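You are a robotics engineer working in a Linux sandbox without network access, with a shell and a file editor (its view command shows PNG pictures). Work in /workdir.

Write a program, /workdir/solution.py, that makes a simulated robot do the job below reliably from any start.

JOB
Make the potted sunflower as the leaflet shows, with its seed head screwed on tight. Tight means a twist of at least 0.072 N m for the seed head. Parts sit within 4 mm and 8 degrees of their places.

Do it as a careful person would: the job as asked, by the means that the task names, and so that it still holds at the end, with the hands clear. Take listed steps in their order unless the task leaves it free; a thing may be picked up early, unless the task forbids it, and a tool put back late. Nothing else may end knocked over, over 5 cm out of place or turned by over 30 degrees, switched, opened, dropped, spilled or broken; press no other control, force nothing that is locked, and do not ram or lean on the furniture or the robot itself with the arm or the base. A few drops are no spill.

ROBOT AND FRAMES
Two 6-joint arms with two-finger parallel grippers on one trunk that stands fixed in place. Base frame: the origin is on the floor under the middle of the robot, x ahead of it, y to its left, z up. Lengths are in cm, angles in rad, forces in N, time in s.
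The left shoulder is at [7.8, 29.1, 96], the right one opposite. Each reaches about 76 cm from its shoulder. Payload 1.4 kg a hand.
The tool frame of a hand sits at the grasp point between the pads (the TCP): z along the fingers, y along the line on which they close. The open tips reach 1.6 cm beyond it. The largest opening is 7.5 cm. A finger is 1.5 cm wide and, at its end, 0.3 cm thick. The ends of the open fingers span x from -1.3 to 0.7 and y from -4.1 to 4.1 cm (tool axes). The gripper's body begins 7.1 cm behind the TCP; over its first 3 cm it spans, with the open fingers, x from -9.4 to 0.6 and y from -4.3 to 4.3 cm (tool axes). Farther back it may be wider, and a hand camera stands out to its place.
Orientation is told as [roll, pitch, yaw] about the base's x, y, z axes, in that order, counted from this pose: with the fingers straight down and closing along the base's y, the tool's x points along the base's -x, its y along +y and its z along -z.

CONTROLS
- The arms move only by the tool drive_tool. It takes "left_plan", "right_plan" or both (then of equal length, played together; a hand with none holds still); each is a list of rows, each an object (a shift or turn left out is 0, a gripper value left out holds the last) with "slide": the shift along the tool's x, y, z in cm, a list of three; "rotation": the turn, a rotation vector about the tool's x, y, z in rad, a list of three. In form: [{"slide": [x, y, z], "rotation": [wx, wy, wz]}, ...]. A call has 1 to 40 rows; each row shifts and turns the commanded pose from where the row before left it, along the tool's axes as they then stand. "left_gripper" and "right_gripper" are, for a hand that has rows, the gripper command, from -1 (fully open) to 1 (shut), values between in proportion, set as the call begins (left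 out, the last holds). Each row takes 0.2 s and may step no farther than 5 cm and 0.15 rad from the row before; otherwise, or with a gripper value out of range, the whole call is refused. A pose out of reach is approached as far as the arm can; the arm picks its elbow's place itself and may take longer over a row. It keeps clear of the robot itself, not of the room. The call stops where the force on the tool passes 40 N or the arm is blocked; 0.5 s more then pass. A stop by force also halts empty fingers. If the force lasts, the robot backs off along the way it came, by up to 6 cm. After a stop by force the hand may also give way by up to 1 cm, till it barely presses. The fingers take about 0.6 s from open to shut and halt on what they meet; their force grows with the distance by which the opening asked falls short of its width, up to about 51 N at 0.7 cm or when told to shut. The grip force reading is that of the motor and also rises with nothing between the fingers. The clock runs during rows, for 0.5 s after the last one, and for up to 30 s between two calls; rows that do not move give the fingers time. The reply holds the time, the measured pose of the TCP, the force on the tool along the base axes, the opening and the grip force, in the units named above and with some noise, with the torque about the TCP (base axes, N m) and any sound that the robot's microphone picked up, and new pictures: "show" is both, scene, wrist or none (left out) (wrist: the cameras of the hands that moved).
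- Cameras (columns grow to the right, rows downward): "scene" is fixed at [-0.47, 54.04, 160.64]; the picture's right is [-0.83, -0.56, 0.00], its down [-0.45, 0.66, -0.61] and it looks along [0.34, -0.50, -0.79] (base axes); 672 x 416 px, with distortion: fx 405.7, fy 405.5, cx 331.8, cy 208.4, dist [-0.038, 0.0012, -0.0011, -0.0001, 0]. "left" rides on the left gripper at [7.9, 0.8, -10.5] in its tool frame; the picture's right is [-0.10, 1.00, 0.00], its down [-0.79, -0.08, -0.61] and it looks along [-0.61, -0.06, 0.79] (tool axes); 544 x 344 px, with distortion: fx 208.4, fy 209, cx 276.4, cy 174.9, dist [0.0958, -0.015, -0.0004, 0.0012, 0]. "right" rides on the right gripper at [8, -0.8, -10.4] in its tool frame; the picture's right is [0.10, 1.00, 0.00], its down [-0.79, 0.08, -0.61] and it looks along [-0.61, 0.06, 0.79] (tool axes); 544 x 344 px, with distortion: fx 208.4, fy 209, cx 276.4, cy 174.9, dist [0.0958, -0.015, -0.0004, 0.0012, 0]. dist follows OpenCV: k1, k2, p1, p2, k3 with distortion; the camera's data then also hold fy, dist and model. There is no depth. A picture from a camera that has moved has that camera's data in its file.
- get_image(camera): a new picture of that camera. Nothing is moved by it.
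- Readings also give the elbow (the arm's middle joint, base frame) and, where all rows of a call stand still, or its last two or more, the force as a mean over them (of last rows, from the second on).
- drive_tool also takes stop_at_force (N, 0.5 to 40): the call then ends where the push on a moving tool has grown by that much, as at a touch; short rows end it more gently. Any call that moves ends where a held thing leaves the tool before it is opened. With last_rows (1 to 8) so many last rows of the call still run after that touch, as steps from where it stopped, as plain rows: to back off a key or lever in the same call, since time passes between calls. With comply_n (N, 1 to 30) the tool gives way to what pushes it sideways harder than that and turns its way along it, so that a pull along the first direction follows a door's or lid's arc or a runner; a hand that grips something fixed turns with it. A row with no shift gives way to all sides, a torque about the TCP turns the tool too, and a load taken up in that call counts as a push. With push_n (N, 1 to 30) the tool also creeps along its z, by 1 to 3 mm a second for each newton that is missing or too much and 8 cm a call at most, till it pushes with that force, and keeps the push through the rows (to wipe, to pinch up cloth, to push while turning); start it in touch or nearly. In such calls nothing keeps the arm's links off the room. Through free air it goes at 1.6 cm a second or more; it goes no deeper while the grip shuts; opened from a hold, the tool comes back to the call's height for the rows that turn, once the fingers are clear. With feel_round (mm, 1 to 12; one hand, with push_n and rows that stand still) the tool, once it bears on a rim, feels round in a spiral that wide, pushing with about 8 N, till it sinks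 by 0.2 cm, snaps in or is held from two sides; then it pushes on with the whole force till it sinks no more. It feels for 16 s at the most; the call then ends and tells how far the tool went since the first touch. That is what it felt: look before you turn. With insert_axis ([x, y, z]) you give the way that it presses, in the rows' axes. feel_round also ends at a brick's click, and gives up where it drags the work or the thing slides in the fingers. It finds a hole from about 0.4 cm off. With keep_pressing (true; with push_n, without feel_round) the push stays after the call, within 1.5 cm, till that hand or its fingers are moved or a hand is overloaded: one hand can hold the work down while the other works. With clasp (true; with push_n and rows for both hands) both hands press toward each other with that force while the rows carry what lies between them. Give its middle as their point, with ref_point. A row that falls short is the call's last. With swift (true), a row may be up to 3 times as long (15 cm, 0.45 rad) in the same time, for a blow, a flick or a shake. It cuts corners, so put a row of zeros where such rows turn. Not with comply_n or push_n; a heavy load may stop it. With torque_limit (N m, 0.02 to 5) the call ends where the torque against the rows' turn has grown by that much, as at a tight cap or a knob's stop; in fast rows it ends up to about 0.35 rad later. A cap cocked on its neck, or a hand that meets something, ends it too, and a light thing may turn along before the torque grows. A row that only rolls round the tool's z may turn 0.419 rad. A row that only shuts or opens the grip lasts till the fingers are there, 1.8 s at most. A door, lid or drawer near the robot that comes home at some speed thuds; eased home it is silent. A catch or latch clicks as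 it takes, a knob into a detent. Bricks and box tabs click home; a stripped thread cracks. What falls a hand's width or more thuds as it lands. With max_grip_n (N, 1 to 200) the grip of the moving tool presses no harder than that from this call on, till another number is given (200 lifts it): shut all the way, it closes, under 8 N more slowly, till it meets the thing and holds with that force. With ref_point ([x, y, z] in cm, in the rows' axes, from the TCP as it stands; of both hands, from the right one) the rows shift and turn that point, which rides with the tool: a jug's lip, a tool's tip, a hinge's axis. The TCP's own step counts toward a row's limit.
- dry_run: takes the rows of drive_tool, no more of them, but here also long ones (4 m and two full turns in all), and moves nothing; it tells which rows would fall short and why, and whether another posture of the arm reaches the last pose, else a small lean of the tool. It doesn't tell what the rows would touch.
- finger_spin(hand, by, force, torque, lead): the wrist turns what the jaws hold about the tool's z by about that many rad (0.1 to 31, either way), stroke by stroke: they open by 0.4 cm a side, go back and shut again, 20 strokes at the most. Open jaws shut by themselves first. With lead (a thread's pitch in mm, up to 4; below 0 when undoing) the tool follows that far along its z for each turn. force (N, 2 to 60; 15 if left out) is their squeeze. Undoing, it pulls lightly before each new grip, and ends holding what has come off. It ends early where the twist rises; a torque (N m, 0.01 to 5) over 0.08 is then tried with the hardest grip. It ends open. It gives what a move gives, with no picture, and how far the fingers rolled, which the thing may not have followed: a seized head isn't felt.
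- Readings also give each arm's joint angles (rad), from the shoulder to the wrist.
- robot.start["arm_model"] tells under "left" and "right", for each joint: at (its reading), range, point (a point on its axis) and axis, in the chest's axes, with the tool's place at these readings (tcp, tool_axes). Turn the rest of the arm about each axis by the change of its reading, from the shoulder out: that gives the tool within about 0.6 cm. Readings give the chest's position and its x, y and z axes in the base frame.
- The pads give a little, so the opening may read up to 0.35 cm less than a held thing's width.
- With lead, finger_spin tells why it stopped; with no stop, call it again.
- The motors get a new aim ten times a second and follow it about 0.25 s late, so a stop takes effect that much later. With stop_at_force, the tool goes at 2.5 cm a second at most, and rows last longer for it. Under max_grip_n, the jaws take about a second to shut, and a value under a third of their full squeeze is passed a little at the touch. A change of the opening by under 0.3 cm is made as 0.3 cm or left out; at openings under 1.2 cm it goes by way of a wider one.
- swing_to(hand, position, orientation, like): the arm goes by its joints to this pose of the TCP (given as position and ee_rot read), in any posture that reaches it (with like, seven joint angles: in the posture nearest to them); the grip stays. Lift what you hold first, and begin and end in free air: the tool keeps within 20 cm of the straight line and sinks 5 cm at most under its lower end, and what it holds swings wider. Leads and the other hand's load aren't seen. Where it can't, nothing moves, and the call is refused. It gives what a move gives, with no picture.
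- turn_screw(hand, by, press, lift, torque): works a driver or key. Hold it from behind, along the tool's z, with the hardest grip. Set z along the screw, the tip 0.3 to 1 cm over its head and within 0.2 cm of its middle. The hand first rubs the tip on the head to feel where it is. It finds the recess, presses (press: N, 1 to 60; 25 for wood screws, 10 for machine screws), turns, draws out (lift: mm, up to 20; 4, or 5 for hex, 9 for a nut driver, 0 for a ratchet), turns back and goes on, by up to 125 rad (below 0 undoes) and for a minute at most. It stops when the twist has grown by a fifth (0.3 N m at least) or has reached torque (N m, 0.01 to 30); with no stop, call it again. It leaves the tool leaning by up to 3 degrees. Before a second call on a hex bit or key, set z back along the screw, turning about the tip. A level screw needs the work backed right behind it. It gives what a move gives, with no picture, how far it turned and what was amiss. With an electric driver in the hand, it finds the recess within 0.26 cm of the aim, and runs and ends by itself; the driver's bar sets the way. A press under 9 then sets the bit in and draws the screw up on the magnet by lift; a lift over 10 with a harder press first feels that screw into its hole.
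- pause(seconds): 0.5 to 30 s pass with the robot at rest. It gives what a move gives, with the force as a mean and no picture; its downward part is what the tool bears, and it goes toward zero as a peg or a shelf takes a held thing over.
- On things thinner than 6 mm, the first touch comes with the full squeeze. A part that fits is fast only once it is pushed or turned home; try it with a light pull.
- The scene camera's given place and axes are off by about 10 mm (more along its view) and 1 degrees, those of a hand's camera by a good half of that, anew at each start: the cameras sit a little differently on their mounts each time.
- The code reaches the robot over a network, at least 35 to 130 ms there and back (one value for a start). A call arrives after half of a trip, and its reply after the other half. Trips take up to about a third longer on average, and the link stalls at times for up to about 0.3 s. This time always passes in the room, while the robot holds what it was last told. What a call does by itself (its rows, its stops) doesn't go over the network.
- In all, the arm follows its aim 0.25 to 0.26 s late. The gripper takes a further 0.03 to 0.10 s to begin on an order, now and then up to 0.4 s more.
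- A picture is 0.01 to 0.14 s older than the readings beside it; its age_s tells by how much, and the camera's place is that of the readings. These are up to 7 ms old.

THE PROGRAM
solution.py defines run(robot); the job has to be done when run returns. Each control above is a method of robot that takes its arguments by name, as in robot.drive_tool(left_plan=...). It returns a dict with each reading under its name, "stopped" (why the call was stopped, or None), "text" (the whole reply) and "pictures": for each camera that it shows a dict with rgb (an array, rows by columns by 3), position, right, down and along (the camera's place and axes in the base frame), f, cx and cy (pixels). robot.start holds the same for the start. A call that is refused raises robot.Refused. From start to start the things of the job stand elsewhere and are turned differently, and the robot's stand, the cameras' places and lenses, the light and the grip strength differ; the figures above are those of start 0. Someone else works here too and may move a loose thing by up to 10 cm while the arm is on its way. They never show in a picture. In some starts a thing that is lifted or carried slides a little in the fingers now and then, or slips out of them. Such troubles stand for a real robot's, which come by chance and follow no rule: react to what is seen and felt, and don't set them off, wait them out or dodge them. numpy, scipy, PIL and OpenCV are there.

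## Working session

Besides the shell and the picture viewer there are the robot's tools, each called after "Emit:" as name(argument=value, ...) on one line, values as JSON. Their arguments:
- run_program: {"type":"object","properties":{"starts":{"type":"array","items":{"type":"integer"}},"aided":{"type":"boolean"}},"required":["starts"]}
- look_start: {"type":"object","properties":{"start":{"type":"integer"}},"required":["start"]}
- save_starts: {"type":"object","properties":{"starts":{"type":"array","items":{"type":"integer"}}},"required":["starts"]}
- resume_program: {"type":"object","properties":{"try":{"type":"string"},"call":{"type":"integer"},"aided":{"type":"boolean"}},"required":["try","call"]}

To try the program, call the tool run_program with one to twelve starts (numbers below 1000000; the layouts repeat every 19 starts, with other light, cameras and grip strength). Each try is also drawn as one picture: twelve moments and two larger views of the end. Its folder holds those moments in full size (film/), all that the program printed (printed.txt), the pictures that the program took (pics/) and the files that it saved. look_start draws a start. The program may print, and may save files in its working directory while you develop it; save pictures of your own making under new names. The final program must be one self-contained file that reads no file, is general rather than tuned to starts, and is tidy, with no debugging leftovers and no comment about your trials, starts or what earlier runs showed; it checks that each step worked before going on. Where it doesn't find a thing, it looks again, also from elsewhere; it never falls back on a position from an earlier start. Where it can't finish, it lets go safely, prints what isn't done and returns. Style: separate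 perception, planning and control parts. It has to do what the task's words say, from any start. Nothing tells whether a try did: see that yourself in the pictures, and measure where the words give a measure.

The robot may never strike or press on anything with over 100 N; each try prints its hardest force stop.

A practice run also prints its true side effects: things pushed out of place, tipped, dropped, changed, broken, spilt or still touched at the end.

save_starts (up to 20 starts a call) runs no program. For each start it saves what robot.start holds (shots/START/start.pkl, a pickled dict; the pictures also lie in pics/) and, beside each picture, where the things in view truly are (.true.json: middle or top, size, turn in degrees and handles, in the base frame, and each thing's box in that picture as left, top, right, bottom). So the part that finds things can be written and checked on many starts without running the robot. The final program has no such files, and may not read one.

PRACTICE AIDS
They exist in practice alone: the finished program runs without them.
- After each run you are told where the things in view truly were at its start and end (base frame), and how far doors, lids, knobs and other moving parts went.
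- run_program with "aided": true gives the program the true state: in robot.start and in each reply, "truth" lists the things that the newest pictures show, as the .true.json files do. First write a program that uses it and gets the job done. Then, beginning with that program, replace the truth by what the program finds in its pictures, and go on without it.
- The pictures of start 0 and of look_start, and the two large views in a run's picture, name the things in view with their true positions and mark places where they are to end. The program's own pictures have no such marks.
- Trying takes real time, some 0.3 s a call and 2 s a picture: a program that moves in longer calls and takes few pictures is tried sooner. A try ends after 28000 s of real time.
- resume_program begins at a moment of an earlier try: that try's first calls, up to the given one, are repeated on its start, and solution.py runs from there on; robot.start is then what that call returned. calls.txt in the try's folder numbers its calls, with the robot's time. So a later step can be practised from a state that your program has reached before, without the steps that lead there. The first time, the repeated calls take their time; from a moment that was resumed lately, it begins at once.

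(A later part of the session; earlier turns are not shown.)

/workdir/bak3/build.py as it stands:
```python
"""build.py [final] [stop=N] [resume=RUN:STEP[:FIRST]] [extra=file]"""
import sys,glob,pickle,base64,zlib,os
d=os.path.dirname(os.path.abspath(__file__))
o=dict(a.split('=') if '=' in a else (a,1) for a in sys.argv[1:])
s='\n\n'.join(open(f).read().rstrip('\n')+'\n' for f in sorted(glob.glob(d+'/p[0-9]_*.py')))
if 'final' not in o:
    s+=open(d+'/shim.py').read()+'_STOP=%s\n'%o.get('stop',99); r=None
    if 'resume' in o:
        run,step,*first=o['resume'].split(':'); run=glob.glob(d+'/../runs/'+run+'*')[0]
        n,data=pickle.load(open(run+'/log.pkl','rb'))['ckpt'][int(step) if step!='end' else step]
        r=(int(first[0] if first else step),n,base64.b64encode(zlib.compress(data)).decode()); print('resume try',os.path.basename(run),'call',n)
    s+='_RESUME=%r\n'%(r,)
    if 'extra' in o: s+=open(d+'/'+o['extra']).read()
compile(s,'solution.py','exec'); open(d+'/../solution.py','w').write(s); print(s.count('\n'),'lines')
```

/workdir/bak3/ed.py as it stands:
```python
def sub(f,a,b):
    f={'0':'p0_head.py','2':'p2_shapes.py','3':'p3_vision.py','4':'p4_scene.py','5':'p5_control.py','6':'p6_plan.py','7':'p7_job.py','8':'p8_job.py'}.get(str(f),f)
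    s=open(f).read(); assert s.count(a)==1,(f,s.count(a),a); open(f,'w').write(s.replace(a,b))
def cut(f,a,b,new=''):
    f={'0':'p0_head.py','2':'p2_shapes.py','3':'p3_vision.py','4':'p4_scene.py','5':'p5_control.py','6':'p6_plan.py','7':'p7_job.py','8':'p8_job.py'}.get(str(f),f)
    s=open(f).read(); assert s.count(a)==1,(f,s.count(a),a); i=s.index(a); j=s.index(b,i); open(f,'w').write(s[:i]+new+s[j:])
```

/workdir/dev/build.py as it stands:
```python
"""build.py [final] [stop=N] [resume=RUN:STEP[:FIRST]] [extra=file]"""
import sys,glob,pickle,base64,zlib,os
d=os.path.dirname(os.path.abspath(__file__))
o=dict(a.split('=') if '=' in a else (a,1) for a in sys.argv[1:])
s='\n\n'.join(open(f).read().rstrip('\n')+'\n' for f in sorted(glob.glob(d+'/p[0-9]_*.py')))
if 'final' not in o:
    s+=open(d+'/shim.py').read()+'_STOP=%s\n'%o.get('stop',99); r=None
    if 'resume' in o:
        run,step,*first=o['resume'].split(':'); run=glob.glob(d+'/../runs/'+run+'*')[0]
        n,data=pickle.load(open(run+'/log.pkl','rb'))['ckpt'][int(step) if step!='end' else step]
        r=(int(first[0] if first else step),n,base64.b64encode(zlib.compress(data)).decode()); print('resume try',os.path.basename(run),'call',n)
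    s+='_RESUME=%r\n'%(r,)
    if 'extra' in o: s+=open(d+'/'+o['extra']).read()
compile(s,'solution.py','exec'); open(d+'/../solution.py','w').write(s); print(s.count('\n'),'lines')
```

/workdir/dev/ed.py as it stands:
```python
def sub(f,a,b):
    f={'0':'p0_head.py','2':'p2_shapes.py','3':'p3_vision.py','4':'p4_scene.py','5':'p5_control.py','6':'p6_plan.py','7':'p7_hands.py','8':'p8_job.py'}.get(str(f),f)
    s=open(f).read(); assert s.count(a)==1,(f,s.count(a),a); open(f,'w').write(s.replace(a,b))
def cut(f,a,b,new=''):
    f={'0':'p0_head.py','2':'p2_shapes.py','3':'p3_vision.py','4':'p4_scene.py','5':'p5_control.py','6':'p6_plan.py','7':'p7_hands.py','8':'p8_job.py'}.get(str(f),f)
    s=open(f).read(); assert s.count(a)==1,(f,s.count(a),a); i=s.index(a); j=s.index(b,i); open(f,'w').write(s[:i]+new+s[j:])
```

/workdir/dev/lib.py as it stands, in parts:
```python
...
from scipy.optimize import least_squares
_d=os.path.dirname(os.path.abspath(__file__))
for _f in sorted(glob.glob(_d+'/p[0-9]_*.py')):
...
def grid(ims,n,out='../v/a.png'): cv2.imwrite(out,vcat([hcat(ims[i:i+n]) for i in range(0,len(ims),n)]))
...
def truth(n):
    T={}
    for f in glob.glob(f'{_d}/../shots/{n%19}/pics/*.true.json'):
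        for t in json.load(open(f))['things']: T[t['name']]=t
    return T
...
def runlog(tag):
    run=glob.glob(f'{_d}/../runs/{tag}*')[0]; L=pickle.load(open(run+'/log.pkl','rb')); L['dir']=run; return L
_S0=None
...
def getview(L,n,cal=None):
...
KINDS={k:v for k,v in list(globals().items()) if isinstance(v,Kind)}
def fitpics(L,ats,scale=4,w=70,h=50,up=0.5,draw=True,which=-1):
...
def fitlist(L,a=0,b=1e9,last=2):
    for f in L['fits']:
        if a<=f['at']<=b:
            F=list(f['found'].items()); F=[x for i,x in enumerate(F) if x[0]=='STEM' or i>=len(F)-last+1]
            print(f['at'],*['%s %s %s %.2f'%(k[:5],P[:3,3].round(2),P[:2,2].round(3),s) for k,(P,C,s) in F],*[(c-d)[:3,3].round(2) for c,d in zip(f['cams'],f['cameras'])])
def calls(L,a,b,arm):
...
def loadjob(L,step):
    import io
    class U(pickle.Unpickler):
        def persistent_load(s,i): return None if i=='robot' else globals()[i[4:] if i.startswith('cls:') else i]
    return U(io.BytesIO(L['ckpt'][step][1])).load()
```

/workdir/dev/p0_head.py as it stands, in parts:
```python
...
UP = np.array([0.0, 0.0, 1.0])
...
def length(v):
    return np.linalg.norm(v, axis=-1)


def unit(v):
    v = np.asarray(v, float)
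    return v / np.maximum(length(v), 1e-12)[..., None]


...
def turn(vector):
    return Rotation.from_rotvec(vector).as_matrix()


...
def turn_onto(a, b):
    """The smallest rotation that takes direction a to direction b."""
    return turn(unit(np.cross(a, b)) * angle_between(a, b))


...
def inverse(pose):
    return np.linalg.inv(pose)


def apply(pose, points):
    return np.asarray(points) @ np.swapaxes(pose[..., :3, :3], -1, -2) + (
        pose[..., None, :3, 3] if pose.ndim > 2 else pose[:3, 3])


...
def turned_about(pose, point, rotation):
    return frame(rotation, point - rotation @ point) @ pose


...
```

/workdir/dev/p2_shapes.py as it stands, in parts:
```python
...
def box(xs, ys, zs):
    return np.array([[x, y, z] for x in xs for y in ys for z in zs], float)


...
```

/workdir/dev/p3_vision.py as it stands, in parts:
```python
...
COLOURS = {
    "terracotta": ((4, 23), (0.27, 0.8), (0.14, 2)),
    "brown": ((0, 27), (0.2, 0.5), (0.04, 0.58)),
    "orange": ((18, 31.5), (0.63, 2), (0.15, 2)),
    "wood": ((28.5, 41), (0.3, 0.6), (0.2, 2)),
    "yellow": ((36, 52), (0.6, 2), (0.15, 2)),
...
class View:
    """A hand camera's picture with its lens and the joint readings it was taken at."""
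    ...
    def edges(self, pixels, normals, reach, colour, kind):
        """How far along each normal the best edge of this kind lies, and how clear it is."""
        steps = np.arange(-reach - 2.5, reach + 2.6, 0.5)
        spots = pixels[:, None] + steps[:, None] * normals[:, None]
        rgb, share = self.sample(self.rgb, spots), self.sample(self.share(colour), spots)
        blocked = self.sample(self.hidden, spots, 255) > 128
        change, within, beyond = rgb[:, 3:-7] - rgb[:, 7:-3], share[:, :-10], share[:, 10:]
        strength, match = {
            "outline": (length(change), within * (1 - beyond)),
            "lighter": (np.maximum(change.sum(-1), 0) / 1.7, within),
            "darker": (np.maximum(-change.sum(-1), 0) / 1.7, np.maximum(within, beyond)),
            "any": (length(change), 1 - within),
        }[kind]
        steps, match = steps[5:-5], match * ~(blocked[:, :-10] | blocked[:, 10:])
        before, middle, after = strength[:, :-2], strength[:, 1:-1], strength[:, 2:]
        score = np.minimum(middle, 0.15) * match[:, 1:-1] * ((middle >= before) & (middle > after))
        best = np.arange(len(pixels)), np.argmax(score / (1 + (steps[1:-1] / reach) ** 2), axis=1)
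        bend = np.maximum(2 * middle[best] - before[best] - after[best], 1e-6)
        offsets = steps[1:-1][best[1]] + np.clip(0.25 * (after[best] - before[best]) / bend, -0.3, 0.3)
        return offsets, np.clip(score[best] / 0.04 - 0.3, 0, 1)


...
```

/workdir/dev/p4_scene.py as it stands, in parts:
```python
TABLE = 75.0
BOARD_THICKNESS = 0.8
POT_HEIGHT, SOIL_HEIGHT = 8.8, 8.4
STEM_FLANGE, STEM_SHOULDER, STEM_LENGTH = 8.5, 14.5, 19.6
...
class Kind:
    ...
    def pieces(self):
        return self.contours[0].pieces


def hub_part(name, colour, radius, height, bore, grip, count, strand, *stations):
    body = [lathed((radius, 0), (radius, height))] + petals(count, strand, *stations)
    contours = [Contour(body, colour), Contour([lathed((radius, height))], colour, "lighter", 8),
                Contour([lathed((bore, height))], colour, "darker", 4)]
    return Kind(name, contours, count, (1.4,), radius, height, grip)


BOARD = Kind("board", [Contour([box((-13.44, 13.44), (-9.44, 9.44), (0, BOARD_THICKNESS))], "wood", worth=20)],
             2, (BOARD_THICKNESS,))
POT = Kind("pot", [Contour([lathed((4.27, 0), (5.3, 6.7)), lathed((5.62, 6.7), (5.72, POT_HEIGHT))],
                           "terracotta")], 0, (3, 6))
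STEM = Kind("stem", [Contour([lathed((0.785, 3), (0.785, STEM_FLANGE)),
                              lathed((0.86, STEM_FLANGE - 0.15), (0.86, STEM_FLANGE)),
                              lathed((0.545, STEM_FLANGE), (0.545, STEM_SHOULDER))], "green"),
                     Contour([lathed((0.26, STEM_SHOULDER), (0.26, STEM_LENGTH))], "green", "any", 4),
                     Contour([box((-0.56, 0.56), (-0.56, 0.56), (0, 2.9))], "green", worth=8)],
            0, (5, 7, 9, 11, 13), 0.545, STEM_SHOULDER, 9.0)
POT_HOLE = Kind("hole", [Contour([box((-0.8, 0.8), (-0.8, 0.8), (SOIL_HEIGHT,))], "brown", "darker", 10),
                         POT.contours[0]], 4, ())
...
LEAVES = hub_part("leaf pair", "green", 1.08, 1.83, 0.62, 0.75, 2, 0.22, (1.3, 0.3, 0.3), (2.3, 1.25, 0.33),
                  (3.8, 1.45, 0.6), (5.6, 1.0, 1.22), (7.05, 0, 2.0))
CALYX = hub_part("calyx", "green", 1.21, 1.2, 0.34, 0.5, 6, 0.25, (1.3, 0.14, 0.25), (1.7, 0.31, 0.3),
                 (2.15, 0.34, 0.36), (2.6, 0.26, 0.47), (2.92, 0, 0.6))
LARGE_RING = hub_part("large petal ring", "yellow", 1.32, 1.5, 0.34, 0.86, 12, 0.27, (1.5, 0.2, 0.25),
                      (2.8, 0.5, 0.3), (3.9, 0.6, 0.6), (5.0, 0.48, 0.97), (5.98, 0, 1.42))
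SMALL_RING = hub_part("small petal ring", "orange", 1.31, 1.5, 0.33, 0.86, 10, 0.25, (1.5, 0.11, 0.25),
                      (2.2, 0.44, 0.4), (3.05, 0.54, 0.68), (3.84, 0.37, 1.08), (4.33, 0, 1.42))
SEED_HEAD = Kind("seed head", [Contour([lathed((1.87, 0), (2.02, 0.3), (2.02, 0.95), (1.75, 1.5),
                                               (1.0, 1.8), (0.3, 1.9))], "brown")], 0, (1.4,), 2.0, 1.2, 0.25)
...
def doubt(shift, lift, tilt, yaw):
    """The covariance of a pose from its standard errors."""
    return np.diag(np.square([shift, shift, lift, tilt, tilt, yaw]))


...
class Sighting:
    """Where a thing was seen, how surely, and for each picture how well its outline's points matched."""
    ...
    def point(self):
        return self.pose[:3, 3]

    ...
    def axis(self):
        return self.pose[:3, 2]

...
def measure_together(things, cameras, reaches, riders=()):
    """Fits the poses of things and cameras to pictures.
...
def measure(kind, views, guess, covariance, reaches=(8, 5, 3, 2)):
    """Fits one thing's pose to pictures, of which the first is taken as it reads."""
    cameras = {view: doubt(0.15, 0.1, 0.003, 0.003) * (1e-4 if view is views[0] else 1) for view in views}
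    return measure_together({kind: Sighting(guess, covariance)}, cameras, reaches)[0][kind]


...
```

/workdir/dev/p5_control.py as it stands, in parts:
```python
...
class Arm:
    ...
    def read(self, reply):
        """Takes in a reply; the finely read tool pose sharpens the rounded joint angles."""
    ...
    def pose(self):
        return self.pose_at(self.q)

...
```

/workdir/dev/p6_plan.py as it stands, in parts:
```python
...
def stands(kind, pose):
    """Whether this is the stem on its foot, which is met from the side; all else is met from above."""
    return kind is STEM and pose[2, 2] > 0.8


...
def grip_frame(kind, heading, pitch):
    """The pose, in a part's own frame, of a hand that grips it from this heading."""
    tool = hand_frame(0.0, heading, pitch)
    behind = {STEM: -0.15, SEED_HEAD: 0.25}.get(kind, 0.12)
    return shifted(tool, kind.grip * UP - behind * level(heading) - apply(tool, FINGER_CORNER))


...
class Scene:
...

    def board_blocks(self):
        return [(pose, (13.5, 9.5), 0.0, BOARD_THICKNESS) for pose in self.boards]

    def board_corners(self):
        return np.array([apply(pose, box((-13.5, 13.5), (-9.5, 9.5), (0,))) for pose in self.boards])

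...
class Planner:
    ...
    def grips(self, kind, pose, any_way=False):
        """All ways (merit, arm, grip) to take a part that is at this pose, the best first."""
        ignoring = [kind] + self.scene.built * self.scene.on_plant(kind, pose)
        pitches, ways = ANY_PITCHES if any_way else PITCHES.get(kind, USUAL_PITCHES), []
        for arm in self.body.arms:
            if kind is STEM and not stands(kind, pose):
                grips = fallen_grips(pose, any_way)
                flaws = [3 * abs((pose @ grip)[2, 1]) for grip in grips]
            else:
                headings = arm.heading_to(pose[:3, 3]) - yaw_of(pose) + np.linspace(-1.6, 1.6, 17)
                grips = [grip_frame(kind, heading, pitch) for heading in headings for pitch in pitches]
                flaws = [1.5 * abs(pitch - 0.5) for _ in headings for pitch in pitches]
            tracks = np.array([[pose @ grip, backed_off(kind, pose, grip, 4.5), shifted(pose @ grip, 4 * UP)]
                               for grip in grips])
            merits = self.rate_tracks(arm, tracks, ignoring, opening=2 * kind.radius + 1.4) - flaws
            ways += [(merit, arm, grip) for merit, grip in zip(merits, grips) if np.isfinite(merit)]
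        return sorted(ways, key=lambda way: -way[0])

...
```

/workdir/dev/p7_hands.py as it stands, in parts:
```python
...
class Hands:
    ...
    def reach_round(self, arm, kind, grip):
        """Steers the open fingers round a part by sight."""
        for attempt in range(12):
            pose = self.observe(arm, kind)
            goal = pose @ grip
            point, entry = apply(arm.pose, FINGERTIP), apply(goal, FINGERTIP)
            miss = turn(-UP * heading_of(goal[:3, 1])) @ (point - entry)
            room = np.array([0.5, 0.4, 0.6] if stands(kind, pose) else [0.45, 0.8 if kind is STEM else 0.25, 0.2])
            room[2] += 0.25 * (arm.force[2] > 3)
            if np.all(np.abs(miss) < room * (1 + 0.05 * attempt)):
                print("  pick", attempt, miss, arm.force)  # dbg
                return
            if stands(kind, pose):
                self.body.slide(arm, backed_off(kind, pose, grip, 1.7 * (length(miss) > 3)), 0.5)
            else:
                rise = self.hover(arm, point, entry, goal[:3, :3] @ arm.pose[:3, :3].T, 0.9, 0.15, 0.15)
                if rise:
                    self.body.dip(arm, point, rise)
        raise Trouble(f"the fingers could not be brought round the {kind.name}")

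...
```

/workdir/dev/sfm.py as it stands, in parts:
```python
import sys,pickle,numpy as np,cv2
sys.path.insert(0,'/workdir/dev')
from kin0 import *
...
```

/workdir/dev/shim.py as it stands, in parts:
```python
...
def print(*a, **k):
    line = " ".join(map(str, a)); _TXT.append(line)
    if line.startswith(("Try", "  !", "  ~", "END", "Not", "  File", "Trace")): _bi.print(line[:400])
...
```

```bash
cd /workdir/dev && cat > /tmp/e1.py <<'EOF'
import sys; sys.path.insert(0,'/workdir/dev')
from ed import *
sub(4,'CALYX = hub_part("calyx", "green", 1.21, 1.2, 0.34, 0.5, 6,','CALYX = hub_part("calyx", "green", 1.21, 1.2, 0.34, 0.6, 6,')
sub(6,'behind = {STEM: -0.15, SEED_HEAD: 0.25}.get(kind, 0.12)','behind = {STEM: -0.15, SEED_HEAD: 0.25}.get(kind, 0.2)')
sub(6,'''                flaws = [1.5 * abs(pitch - 0.5) for _ in headings for pitch in pitches]
''','''                flaws = [1.5 * abs(pitch - 0.5) + 0.4 * (kind is CALYX) * (1 - np.cos(kind.repeats * heading))
                         for heading in headings for pitch in pitches]
''')
sub(7,'''            room = np.array([0.5, 0.4, 0.6] if stands(kind, pose) else [0.45, 0.8 if kind is STEM else 0.25, 0.2])
            room[2] += 0.25 * (arm.force[2] > 3)
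            if np.all(np.abs(miss) < room * (1 + 0.05 * attempt)):
''','''            room = np.array([0.5, 0.4, 0.6] if stands(kind, pose) else [0.45, 0.8 if kind is STEM else 0.25, 0.22])
            room[2] += 0.2 * (arm.force[2] > 3)
            if np.all(np.abs(miss) < room * (1 + 0.08 * attempt)):
''')
EOF
python3 /tmp/e1.py; ls ../runs | tr '\n' ' '; grep -l "slipped" ../runs/*/out.txt ../runs/*/printed.txt 2>/dev/null
```

```text
002_start2 003_start2 004_start2 005_start7 006_start0 008_start1 008_start10 008_start11 008_start13 008_start4 008_start7 009_start1 010_start1 011_start1 011_start4 012_start0 012_start7 013_start0 013_start7 014_start0 015_start0 015_start14 015_start6 015_start9 016_start0 016_start7 017_start0 017_start1 017_start2 017_start4 018_start0 019_start0 019_start1 019_start2 019_start3 019_start4 019_start5 020_start0 021_start0 022_start0 023_start0 024_start0 024_start1 024_start2 024_start3 024_start5 024_start6 025_start0 025_start1 025_start2 025_start3 026_start0 026_start1 026_start2 026_start3 027_start1 027_start12 027_start15 027_start16 027_start17 027_start18 027_start23 027_start8 028_start1 028_start12 028_start15 028_start17 028_start18 028_start8 ../runs/024_start3/out.txt
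../runs/024_start5/out.txt
../runs/025_start1/out.txt
../runs/024_start3/printed.txt
../runs/024_start5/printed.txt
../runs/025_start1/printed.txt
```

```bash
cd /workdir/runs && cat 028_start12/out.txt | tail -50 | cut -c1-200
```

```text
line 287 [ 0.24 -0.08] 1.12 [-0.   -0.02 -0.  ]
line 291 [ 0.03 -0.01] 1.14 [ 0.   -0.02 -0.  ]
dip 19.6 [ 0.   -0.05 19.02] [-0.6 -1.   0.4]
check small petal ring -0.01 0.008
step 5 done: call 304 clock [472.1] cpu 5
take seed head right 0.6
line 307 [0.79 0.99] 4.34 [ 0.1  -0.18  0.03]
line 309 [-0.13  0.08] 0.28 [ 0.09 -0.14  0.03]
line 311 [0.07 0.03] 1.6 [ 0.05 -0.05  0.02]
Trying again: the seed head is not where it was.
search pot [([40.5, 0.9, 74.9], 0.01, 0.76)]
search seed head [([27.5, 20.0, 75.5], 0.32, 0.89), ([43.4, 6.3, 74.7], 0.24, 0.22), ([43.0, 6.3, 75.0], 0.08, 0.2)]
take seed head right 0.6
line 338 [0.42 1.18] 4.64 [ 0.14 -0.17  0.07]
Trying again: the seed head is not where it was.
search pot [([40.5, 0.9, 74.9], 0.01, 0.76)]
search seed head [([27.5, 20.0, 75.4], 0.17, 0.95), ([42.0, 3.3, 76.9], 0.21, 0.26), ([41.9, 3.3, 76.9], 0.23, 0.23)]
take seed head right 0.5
line 365 [0.4 1.2] 4.65 [ 0.01 -0.12  0.01]
line 367 [0.01 0.17] 1.76 [ 0.09 -0.08  0.06]
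line 370 [0.04 0.35] 0.63 [ 0.18 -0.07  0.09]
Trying again: the seed head is not where it was.
search pot [([40.6, 0.9, 74.9], 0.01, 0.78)]
search seed head [([27.4, 20.0, 75.4], 0.24, 0.96), ([42.2, 3.4, 76.8], 0.17, 0.21), ([41.5, 3.9, 77.0], 0.09, 0.2)]
take seed head right 0.6
line 397 [0.74 1.  ] 4.65 [ 0.15 -0.18  0.02]
line 399 [-0.07  0.45] 0.37 [ 0.08 -0.05  0.03]
Trying again: the seed head is not where it was.
search pot [([40.6, 0.9, 74.9], 0.01, 0.74)]
search seed head [([27.5, 19.9, 75.6], 0.36, 0.92), ([43.6, 5.9, 74.9], 0.14, 0.22), ([43.6, 6.3, 74.6], 0.1, 0.21)]
take seed head right 0.6
line 426 [0.23 0.86] 4.52 [ 0.16 -0.15  0.08]
Trying again: the seed head is not where it was.
search pot [([40.5, 0.9, 74.9], 0.01, 0.78)]
search seed head [([27.6, 20.0, 75.5], 0.38, 0.93), ([42.9, 6.6, 74.8], 0.21, 0.23), ([43.0, 6.6, 74.7], 0.07, 0.21)]
take seed head right 0.6
line 454 [0.86 0.77] 4.95 [ 0.02 -0.14  0.04]
Trying again: the seed head is not where it was.
Traceback (most recent call last):
  File "solution.py", line 2017, in run
    t = _time.process_time(); step()
                              ~~~~^^
  File "solution.py", line 1935, in <lambda>
    return ([self.survey] + [lambda kind=kind: self.persist(self.add, kind) for kind in SEATS]
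                                               ~~~~~~~~~~~~^^^^^^^^^^^^^^^^
  File "solution.py", line 1932, in persist
    raise Trouble(f"it kept going wrong with the {kind.name}")
<run_path>.Trouble: it kept going wrong with the seed head

END <run_path>.Trouble: it kept going wrong with the seed head ['olution.py", line 2017, in run', 'on.py", line 1935, in <lambda>', 'ion.py", line 1932, in persist']
```

```bash
cd /workdir/dev && cat > /tmp/t1.py <<'EOF'
exec(open('/workdir/dev/lib.py').read().replace("os.path.dirname(os.path.abspath(__file__))","'/workdir/dev'"))
L=runlog('028_start12')
ats=[f['at'] for f in L['fits'] if 'SEED_HEAD' in f['found'] and len(f['views'])==1 and f['at']>300]
for f in L['fits']:
    if f['at'] in ats and len(f['views'])==1: 
        P,C,s=f['found']['SEED_HEAD']; print(f['at'],P[:3,3],P[:2,2],round(s,2))
ims=fitpics(L,ats[:8],3,55,45,1.0)+fitpics(L,ats[:4],3,55,45,1.0,False)
grid(ims,4)
EOF
python3 /tmp/t1.py; for r in 024_start3 024_start5 025_start1; do grep -n -B4 -A3 "slipped" ../runs/$r/out.txt | cut -c1-160 | head -24; done
```

```text
307 [27.674 19.866 75.264] [-0.218  0.079] 0.75
309 [27.623 19.952 75.334] [-0.343  0.004] 0.45
311 [27.728 20.114 75.336] [-0.392 -0.052] 0.51
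314 [28.059 19.945 75.066] [-0.439  0.117] 0.36
338 [27.519 19.78  75.305] [-0.224  0.165] 0.86
340 [27.916 20.195 75.1  ] [-0.201  0.383] 0.23
365 [27.72  19.886 75.159] [-0.338  0.165] 0.69
367 [27.753 20.1   75.073] [-0.41   0.048] 0.72
370 [28.051 20.251 75.104] [-0.401 -0.025] 0.54
372 [28.075 19.855 74.978] [-0.443  0.213] 0.34
397 [27.65  19.871 75.326] [-0.181  0.093] 0.87
399 [27.658 20.16  75.34 ] [-0.223  0.031] 0.44
402 [27.932 20.075 75.279] [-0.234  0.109] 0.32
426 [27.483 19.555 75.165] [-0.228  0.185] 0.87
428 [27.948 20.071 74.848] [-0.411  0.251] 0.31
454 [27.705 19.769 75.207] [-0.377  0.158] 0.71
456 [27.922 19.985 74.802] [-0.417  0.245] 0.33
42-take calyx left 3.2 0.5
43-  pick [ 0.19 -0.   -0.12] [-0.3  0.9  0.9]
44-  corner [ 0.15 -0.01  0.45] 2.21
45-  ! 212 stopped in row 8 (left hand): the held thing left the tool; the commanded pose is now the measured one []
46:Trying again: a part slipped out of the left hand.
47-take calyx left 3.0 0.5
48-  pick [ 0.13 -0.21  0.06] [ 0.3 -0.1  1.4]
49-  corner [ 0.14 -0.05  0.58] 2.24
4-take stem right 2.9 0.8
5-  pick [-0.    0.17 -0.11] [-1.4 -0.5  0.2]
6-  corner [0.08 0.04 9.07] 0.98
7-  ! 41 stopped in row 21 (right hand): the held thing left the tool; the commanded pose is now the measured one []
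8:Trying again: a part slipped out of the right hand.
9-Trying again: the stem is nowhere to be seen.
10-Trying again: the stem is nowhere to be seen.
11-Trying again: the stem is nowhere to be seen.
50-Trying again: the right arm has no room where it is needed.
51-Trying again: the right arm has no room where it is needed.
52-Trying again: the right arm has no room where it is needed.
53-  ! 243 stopped in row 16 (right hand): the held thing left the tool; the commanded pose is now the measured one []
54:Trying again: a part slipped out of the right hand.
55-Traceback (most recent call last):
56-  File "solution.py", line 1985, in run
57-    t = _time.process_time(); step()
```

View /workdir/v/a.png

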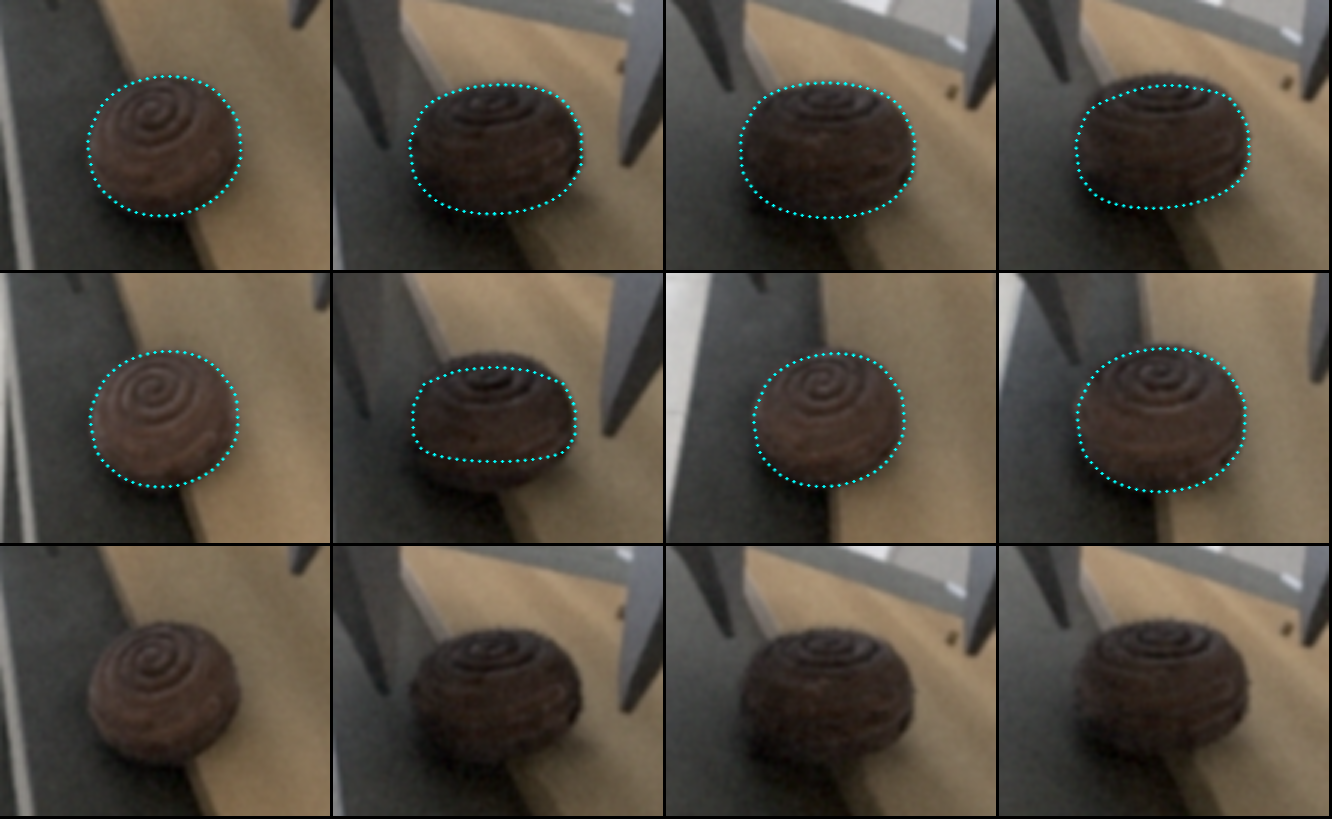

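```bash
cd /workdir/dev && cat > /tmp/e2.py <<'EOF'
import sys; sys.path.insert(0,'/workdir/dev')
from ed import *
sub(6,'''    def board_blocks(self):''','''    def at_rest(self, pose):
        """The seed head's pose as it has to lie here: flat, or propped on the edge of a board."""
        middle = apply(pose, SEED_HEAD.height * 0.8 * UP)
        places = [apply(inverse(board), middle)[:2] for board in self.boards]
        beyond = min((board[:3, :2] @ (place - np.clip(place, -BOARD_HALVES, BOARD_HALVES))
                      for board, place in zip(self.boards, places)), key=length)
        tilt = np.arcsin(BOARD_THICKNESS / (1.55 + length(beyond))) * (0.15 < length(beyond) < 2.1)
        return turned_about(pose, middle, turn(np.cross(UP, unit(beyond)) * tilt) @ turn_onto(pose[:3, 2], UP))

    def board_blocks(self):''')
sub(6,'return [(pose, (13.5, 9.5), 0.0, BOARD_THICKNESS) for pose in self.boards]','return [(pose, BOARD_HALVES, 0.0, BOARD_THICKNESS) for pose in self.boards]')
sub(6,'apply(pose, box((-13.5, 13.5), (-9.5, 9.5), (0,))) for pose','apply(pose, BOARD.pieces[0][::2]) for pose')
sub(4,'BOARD_THICKNESS = 0.8\n','BOARD_HALVES, BOARD_THICKNESS = np.array([13.44, 9.44]), 0.8\n')
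sub(4,'box((-13.44, 13.44), (-9.44, 9.44), (0, BOARD_THICKNESS))','box(*np.outer(BOARD_HALVES, (-1, 1)), (0, BOARD_THICKNESS))')
EOF
python3 /tmp/e2.py; cat > /tmp/t2.py <<'EOF'
exec(open('/workdir/dev/lib.py').read().replace("os.path.dirname(os.path.abspath(__file__))","'/workdir/dev'"))
L=runlog('028_start12'); job=loadjob(L,6); sc=job.scene
print(sc.board_corners()[0])
P=sc.seen[SEED_HEAD].pose; R=sc.at_rest(P); print(P[:3,2],P[:3,3],R[:3,2],R[:3,3], truth(12)['seed head'])
import inspect
src=open('/workdir/dev/p3_vision.py').read()
def variant(lift):
    s=src
    if lift: s=s.replace("        strength, match = {","        change *= np.sqrt(np.maximum(%f / (rgb[:, 5:-5].max(-1, keepdims=True) + 0.02), 1))\n        strength, match = {"%lift)
    g=dict(globals()); exec(s,g); View.edges=g['View'].edges
for lift,sat in ((0,0.2),(0.35,0.2),(0.5,0.2),(0.5,0.12)):
    variant(lift); COLOURS['brown']=((0, 27), (sat, 0.5), (0.04, 0.58))
    print('lift',lift,sat)
    for seq in ([307,309,311,314],[338,340],[365,367,370,372],[397,399,402],[426,428],[454,456]):
        g=R; out=[]
        for k,n in enumerate(seq):
            v=getview(L,n); s=measure(SEED_HEAD,[v],g,doubt(.7,.42,0.1 if k==0 else 0.025,0.1),(16,11,7,4,3,2)); g=s.pose
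            out.append('%s %s %.2f'%(s.point.round(2),s.axis[:2].round(2),s.support))
        print('  ',*out)
EOF
python3 /tmp/t2.py
```

```text
[[ 51.334 -37.22   75.   ]
 [ 32.544 -39.052  75.   ]
 [ 48.726 -10.467  75.   ]
 [ 29.935 -12.299  75.   ]]
[-0.036  0.18   0.983] [27.473 20.088 75.388] [-0.421  0.006  0.907] [27.842 20.254 75.461] {'name': 'seed head', 'centre': [27.5, 20.0, 76.7], 'size': [4.0, 4.0, 1.9], 'yaw': -47.0, 'tilt': 24, 'foot_top_z': [74.6, 78.7], 'box': [233, 46, 261, 79]}
lift 0 0.2
   [27.79 19.99 75.17] [-0.31  0.05] 0.78 [27.61 19.95 75.36] [-0.32  0.02] 0.46 [27.66 20.03 75.36] [-0.33  0.01] 0.48 [28.19 20.36 75.01] [-0.33  0.03] 0.31
   [27.63 19.95 75.18] [-0.32  0.08] 0.86 [27.76 20.05 75.25] [-0.33  0.03] 0.41
   [27.97 20.18 74.9 ] [-0.48  0.11] 0.77 [27.85 20.14 75.02] [-0.49  0.07] 0.71 [28.12 20.17 75.1 ] [-0.49  0.04] 0.49 [28.29 20.42 74.88] [-0.48  0.09] 0.31
   [27.79 20.01 75.22] [-0.34  0.06] 0.87 [27.65 20.03 75.37] [-0.34  0.02] 0.45 [27.93 20.07 75.35] [-0.35 -0.01] 0.48
   [27.59 19.77 75.  ] [-0.34  0.06] 0.85 [28.13 20.82 74.49] [-0.34  0.1 ] 0.27
   [27.94 20.17 74.91] [-0.46  0.06] 0.73 [28.16 20.58 74.64] [-0.45  0.11] 0.29
lift 0.35 0.2
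   [27.78 20.   75.15] [-0.32  0.05] 0.84 [27.66 20.02 75.26] [-0.34  0.02] 0.54 [27.75 20.13 75.25] [-0.34  0.03] 0.47 [28.32 20.55 74.78] [-0.35  0.08] 0.45
   [27.64 19.94 75.15] [-0.35  0.1 ] 0.90 [28.24 20.64 74.5 ] [-0.34  0.16] 0.40
   [27.97 20.2  74.86] [-0.48  0.12] 0.87 [27.84 20.13 75.  ] [-0.48  0.08] 0.75 [28.13 20.17 75.04] [-0.48  0.08] 0.58 [28.28 20.4  74.82] [-0.48  0.13] 0.46
   [27.78 20.01 75.21] [-0.34  0.05] 0.94 [27.81 20.28 75.21] [-0.32  0.06] 0.38 [28.28 20.46 74.9 ] [-0.33  0.08] 0.44
   [27.58 19.77 74.99] [-0.35  0.07] 0.86 [28.19 20.92 74.35] [-0.35  0.12] 0.40
   [27.96 20.13 74.89] [-0.48  0.11] 0.88 [28.02 20.27 74.73] [-0.46  0.17] 0.45
lift 0.5 0.2
   [27.78 20.   75.15] [-0.32  0.04] 0.85 [27.75 20.09 75.09] [-0.33  0.06] 0.42 [27.89 20.32 75.  ] [-0.31  0.13] 0.38 [28.21 20.33 74.78] [-0.32  0.15] 0.43
   [27.64 19.95 75.15] [-0.34  0.09] 0.92 [28.19 20.55 74.57] [-0.33  0.15] 0.46
   [27.97 20.2  74.86] [-0.47  0.12] 0.89 [27.84 20.13 75.  ] [-0.48  0.08] 0.75 [28.15 20.17 75.02] [-0.48  0.08] 0.66 [28.27 20.38 74.8 ] [-0.47  0.15] 0.47
   [27.78 20.01 75.21] [-0.34  0.05] 0.95 [28.09 20.65 74.97] [-0.34  0.05] 0.37 [28.52 20.84 74.62] [-0.34  0.1 ] 0.43
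   [27.59 19.75 75.  ] [-0.36  0.09] 0.90 [28.17 20.88 74.37] [-0.36  0.14] 0.54
   [27.96 20.14 74.88] [-0.48  0.11] 0.89 [28.01 20.26 74.74] [-0.46  0.17] 0.49
lift 0.5 0.12
   [27.78 20.02 75.14] [-0.32  0.03] 0.91 [27.66 20.05 75.28] [-0.34 -0.01] 0.77 [27.74 20.18 75.31] [-0.35 -0.02] 0.73 [27.87 19.99 75.22] [-0.37 -0.02] 0.82
   [27.62 19.97 75.15] [-0.33  0.07] 0.92 [27.65 19.94 75.3 ] [-0.35  0.01] 0.73
   [27.73 20.09 75.09] [-0.36  0.05] 0.93 [27.65 20.06 75.13] [-0.37  0.02] 0.88 [27.99 20.22 75.12] [-0.37 -0.02] 0.85 [27.81 19.92 75.25] [-0.38 -0.03] 0.70
   [27.78 20.03 75.21] [-0.34  0.04] 0.96 [27.77 20.28 75.26] [-0.34  0.02] 0.65 [27.95 20.13 75.31] [-0.35 -0.02] 0.74
   [27.58 19.85 74.98] [-0.35  0.01] 0.91 [27.64 20.02 75.27] [-0.36  0.01] 0.79
   [27.66 19.95 75.18] [-0.35  0.03] 0.87 [27.57 19.9  75.21] [-0.36  0.  ] 0.76
```

```bash
cd /workdir/dev && cat >> lib.py <<'EOF'
def refit(L,f,**kw):
    V={n:getview(L,n) for n in f['views']}
    for v,c in zip(V.values(),f['cameras']): v.arm.drift=c@inverse(v.camera)@v.arm.drift
    things={KINDS[k]:Sighting(P,C) for k,(P,C,s) in f['things'].items()}
    nm=lambda x: KINDS[x] if isinstance(x,str) else V[x]
    return measure_together(things,{v:kw.get('slack',1)*s for v,s in zip(V.values(),f['slack'])},kw.get('reaches',f['reaches']),[(nm(a),nm(b)) for a,b in f['riders']])
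EOF
sed -i "s|run=glob.glob(f'{_d}/../runs/{tag}\*')\[0\]|run=sorted(glob.glob(f'{_d}/../runs/{tag}*'),key=len)[0]|" lib.py; sed -i "s|run=glob.glob(d+'/../runs/'+run+'\*')\[0\]|run=sorted(glob.glob(d+'/../runs/'+run+'*'),key=len)[0]|" build.py; sed -i "s|^_d=os.path.dirname(os.path.abspath(__file__))|_d='/workdir/dev'|" lib.py; nproc; cat > /tmp/t3.py <<'EOF'
exec(open('/workdir/dev/lib.py').read())
src=open('/workdir/dev/p3_vision.py').read()
def variant(lift,sat):
    s=src
    if lift: s=s.replace("        strength, match = {","        change *= np.sqrt(np.maximum(%f / (rgb[:, 5:-5].max(-1, keepdims=True) + 0.02), 1))\n        strength, match = {"%lift)
    g=dict(globals()); exec(s,g); View.edges=g['View'].edges; COLOURS['brown']=((0, 27), (sat, 0.5), (0.04, 0.58))
for tag in ('026_start2','028_start8','028_start17','028_start18','026_start0'):
    L=runlog(tag); F=[f for f in L['fits'] if len(f['views'])<=2]; F=F[::4]
    R={}
    for var in ((0,0.2),(0,0.12),(0.4,0.12)):
        variant(*var); R[var]=[refit(L,f)[0] for f in F]
    for k in (POT,POT_HOLE,STEM,LEAVES,CALYX,LARGE_RING,SMALL_RING,SEED_HEAD):
        o=[]
        for var in R:
            S=[(r[k].support,length(r[k].point-r0[k].point)) for r,r0 in zip(R[var],R[(0,0.2)]) if k in r]
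            if S: S=np.array(S); o.append('%.2f/%.2f d%.2f/%.2f'%(S[:,0].mean(),S[:,0].min(),S[:,1].mean(),S[:,1].max()))
        print(tag,k.name[:6].ljust(6),' | '.join(o))
EOF
time python3 /tmp/t3.py
```

```text
2
026_start2 pot    0.73/0.24 d0.00/0.00 | 0.73/0.24 d0.00/0.00 | 0.74/0.24 d0.00/0.01
026_start2 hole   0.87/0.85 d0.00/0.00 | 0.87/0.85 d0.00/0.00 | 0.87/0.87 d0.02/0.04
026_start2 stem   0.80/0.61 d0.00/0.00 | 0.80/0.63 d0.00/0.02 | 0.81/0.65 d0.02/0.04
026_start2 leaf p 0.80/0.63 d0.00/0.00 | 0.80/0.64 d0.00/0.01 | 0.79/0.60 d0.02/0.06
026_start2 calyx  0.81/0.57 d0.00/0.00 | 0.81/0.57 d0.00/0.01 | 0.81/0.55 d0.02/0.04
026_start2 large  0.85/0.80 d0.00/0.00 | 0.85/0.80 d0.00/0.01 | 0.83/0.75 d0.02/0.04
026_start2 small  0.82/0.79 d0.00/0.00 | 0.82/0.79 d0.01/0.01 | 0.83/0.78 d0.02/0.04
026_start2 seed h 0.76/0.61 d0.00/0.00 | 0.76/0.58 d0.02/0.05 | 0.79/0.65 d0.04/0.11
028_start8 pot    0.85/0.64 d0.00/0.00 | 0.85/0.64 d0.00/0.00 | 0.86/0.63 d0.00/0.01
028_start8 hole   0.89/0.88 d0.00/0.00 | 0.89/0.88 d0.00/0.00 | 0.89/0.88 d0.02/0.04
028_start8 stem   0.82/0.63 d0.00/0.00 | 0.82/0.63 d0.00/0.01 | 0.83/0.68 d0.03/0.15
028_start8 leaf p 0.79/0.68 d0.00/0.00 | 0.80/0.68 d0.00/0.01 | 0.78/0.64 d0.04/0.17
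028_start8 calyx  0.78/0.69 d0.00/0.00 | 0.78/0.69 d0.00/0.01 | 0.78/0.57 d0.04/0.09
028_start8 large  0.83/0.77 d0.00/0.00 | 0.83/0.77 d0.00/0.01 | 0.80/0.73 d0.03/0.09
028_start8 small  0.79/0.67 d0.00/0.00 | 0.78/0.67 d0.00/0.01 | 0.80/0.72 d0.03/0.04
028_start8 seed h 0.59/0.00 d0.00/0.00 | 0.60/0.00 d0.01/0.02 | 0.62/0.00 d0.04/0.12
028_start17 pot    0.86/0.32 d0.00/0.00 | 0.86/0.32 d0.01/0.07 | 0.86/0.32 d0.01/0.05
028_start17 hole   0.91/0.91 d0.00/0.00 | 0.91/0.91 d0.00/0.00 | 0.92/0.92 d0.07/0.07
028_start17 stem   0.79/0.57 d0.00/0.00 | 0.78/0.57 d0.01/0.05 | 0.79/0.58 d0.03/0.05
028_start17 leaf p 0.73/0.13 d0.00/0.00 | 0.73/0.13 d0.01/0.06 | 0.74/0.16 d0.03/0.08
028_start17 calyx  0.74/0.43 d0.00/0.00 | 0.73/0.43 d0.00/0.04 | 0.75/0.46 d0.05/0.13
028_start17 large  0.85/0.80 d0.00/0.00 | 0.85/0.80 d0.01/0.05 | 0.83/0.78 d0.03/0.06
028_start17 small  0.82/0.76 d0.00/0.00 | 0.82/0.76 d0.01/0.05 | 0.81/0.75 d0.03/0.06
028_start17 seed h 0.66/0.43 d0.00/0.00 | 0.66/0.47 d0.02/0.06 | 0.70/0.49 d0.04/0.08
028_start18 pot    0.81/0.44 d0.00/0.00 | 0.80/0.44 d0.00/0.00 | 0.82/0.44 d0.00/0.04
028_start18 hole   0.84/0.81 d0.00/0.00 | 0.84/0.81 d0.00/0.00 | 0.83/0.79 d0.02/0.03
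028_start18 stem   0.75/0.54 d0.00/0.00 | 0.74/0.54 d0.00/0.01 | 0.75/0.55 d0.04/0.34
028_start18 leaf p 0.75/0.11 d0.00/0.00 | 0.75/0.11 d0.00/0.01 | 0.74/0.11 d0.03/0.08
028_start18 calyx  0.81/0.66 d0.00/0.00 | 0.81/0.66 d0.00/0.01 | 0.81/0.66 d0.06/0.14
028_start18 large  0.87/0.83 d0.00/0.00 | 0.87/0.83 d0.00/0.02 | 0.87/0.78 d0.04/0.08
028_start18 small  0.81/0.69 d0.00/0.00 | 0.82/0.70 d0.00/0.01 | 0.82/0.69 d0.03/0.05
028_start18 seed h 0.79/0.65 d0.00/0.00 | 0.79/0.66 d0.01/0.02 | 0.81/0.75 d0.05/0.09
026_start0 pot    0.68/0.00 d0.00/0.00 | 0.69/0.00 d0.00/0.00 | 0.68/0.00 d0.00/0.01
026_start0 hole   0.86/0.81 d0.00/0.00 | 0.86/0.81 d0.00/0.00 | 0.87/0.80 d0.01/0.06
026_start0 stem   0.76/0.46 d0.00/0.00 | 0.76/0.48 d0.00/0.01 | 0.77/0.45 d0.03/0.08
026_start0 leaf p 0.80/0.62 d0.00/0.00 | 0.80/0.62 d0.00/0.01 | 0.80/0.66 d0.03/0.06
026_start0 calyx  0.75/0.16 d0.00/0.00 | 0.74/0.15 d0.00/0.01 | 0.74/0.16 d0.03/0.14
026_start0 large  0.83/0.74 d0.00/0.00 | 0.83/0.74 d0.00/0.01 | 0.82/0.70 d0.01/0.03
026_start0 small  0.86/0.79 d0.00/0.00 | 0.86/0.79 d0.00/0.01 | 0.86/0.79 d0.02/0.03
026_start0 seed h 0.77/0.67 d0.00/0.00 | 0.84/0.77 d0.01/0.02 | 0.84/0.75 d0.02/0.04
real	2m44.256s
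user	3m38.459s
sys	0m4.426s
```

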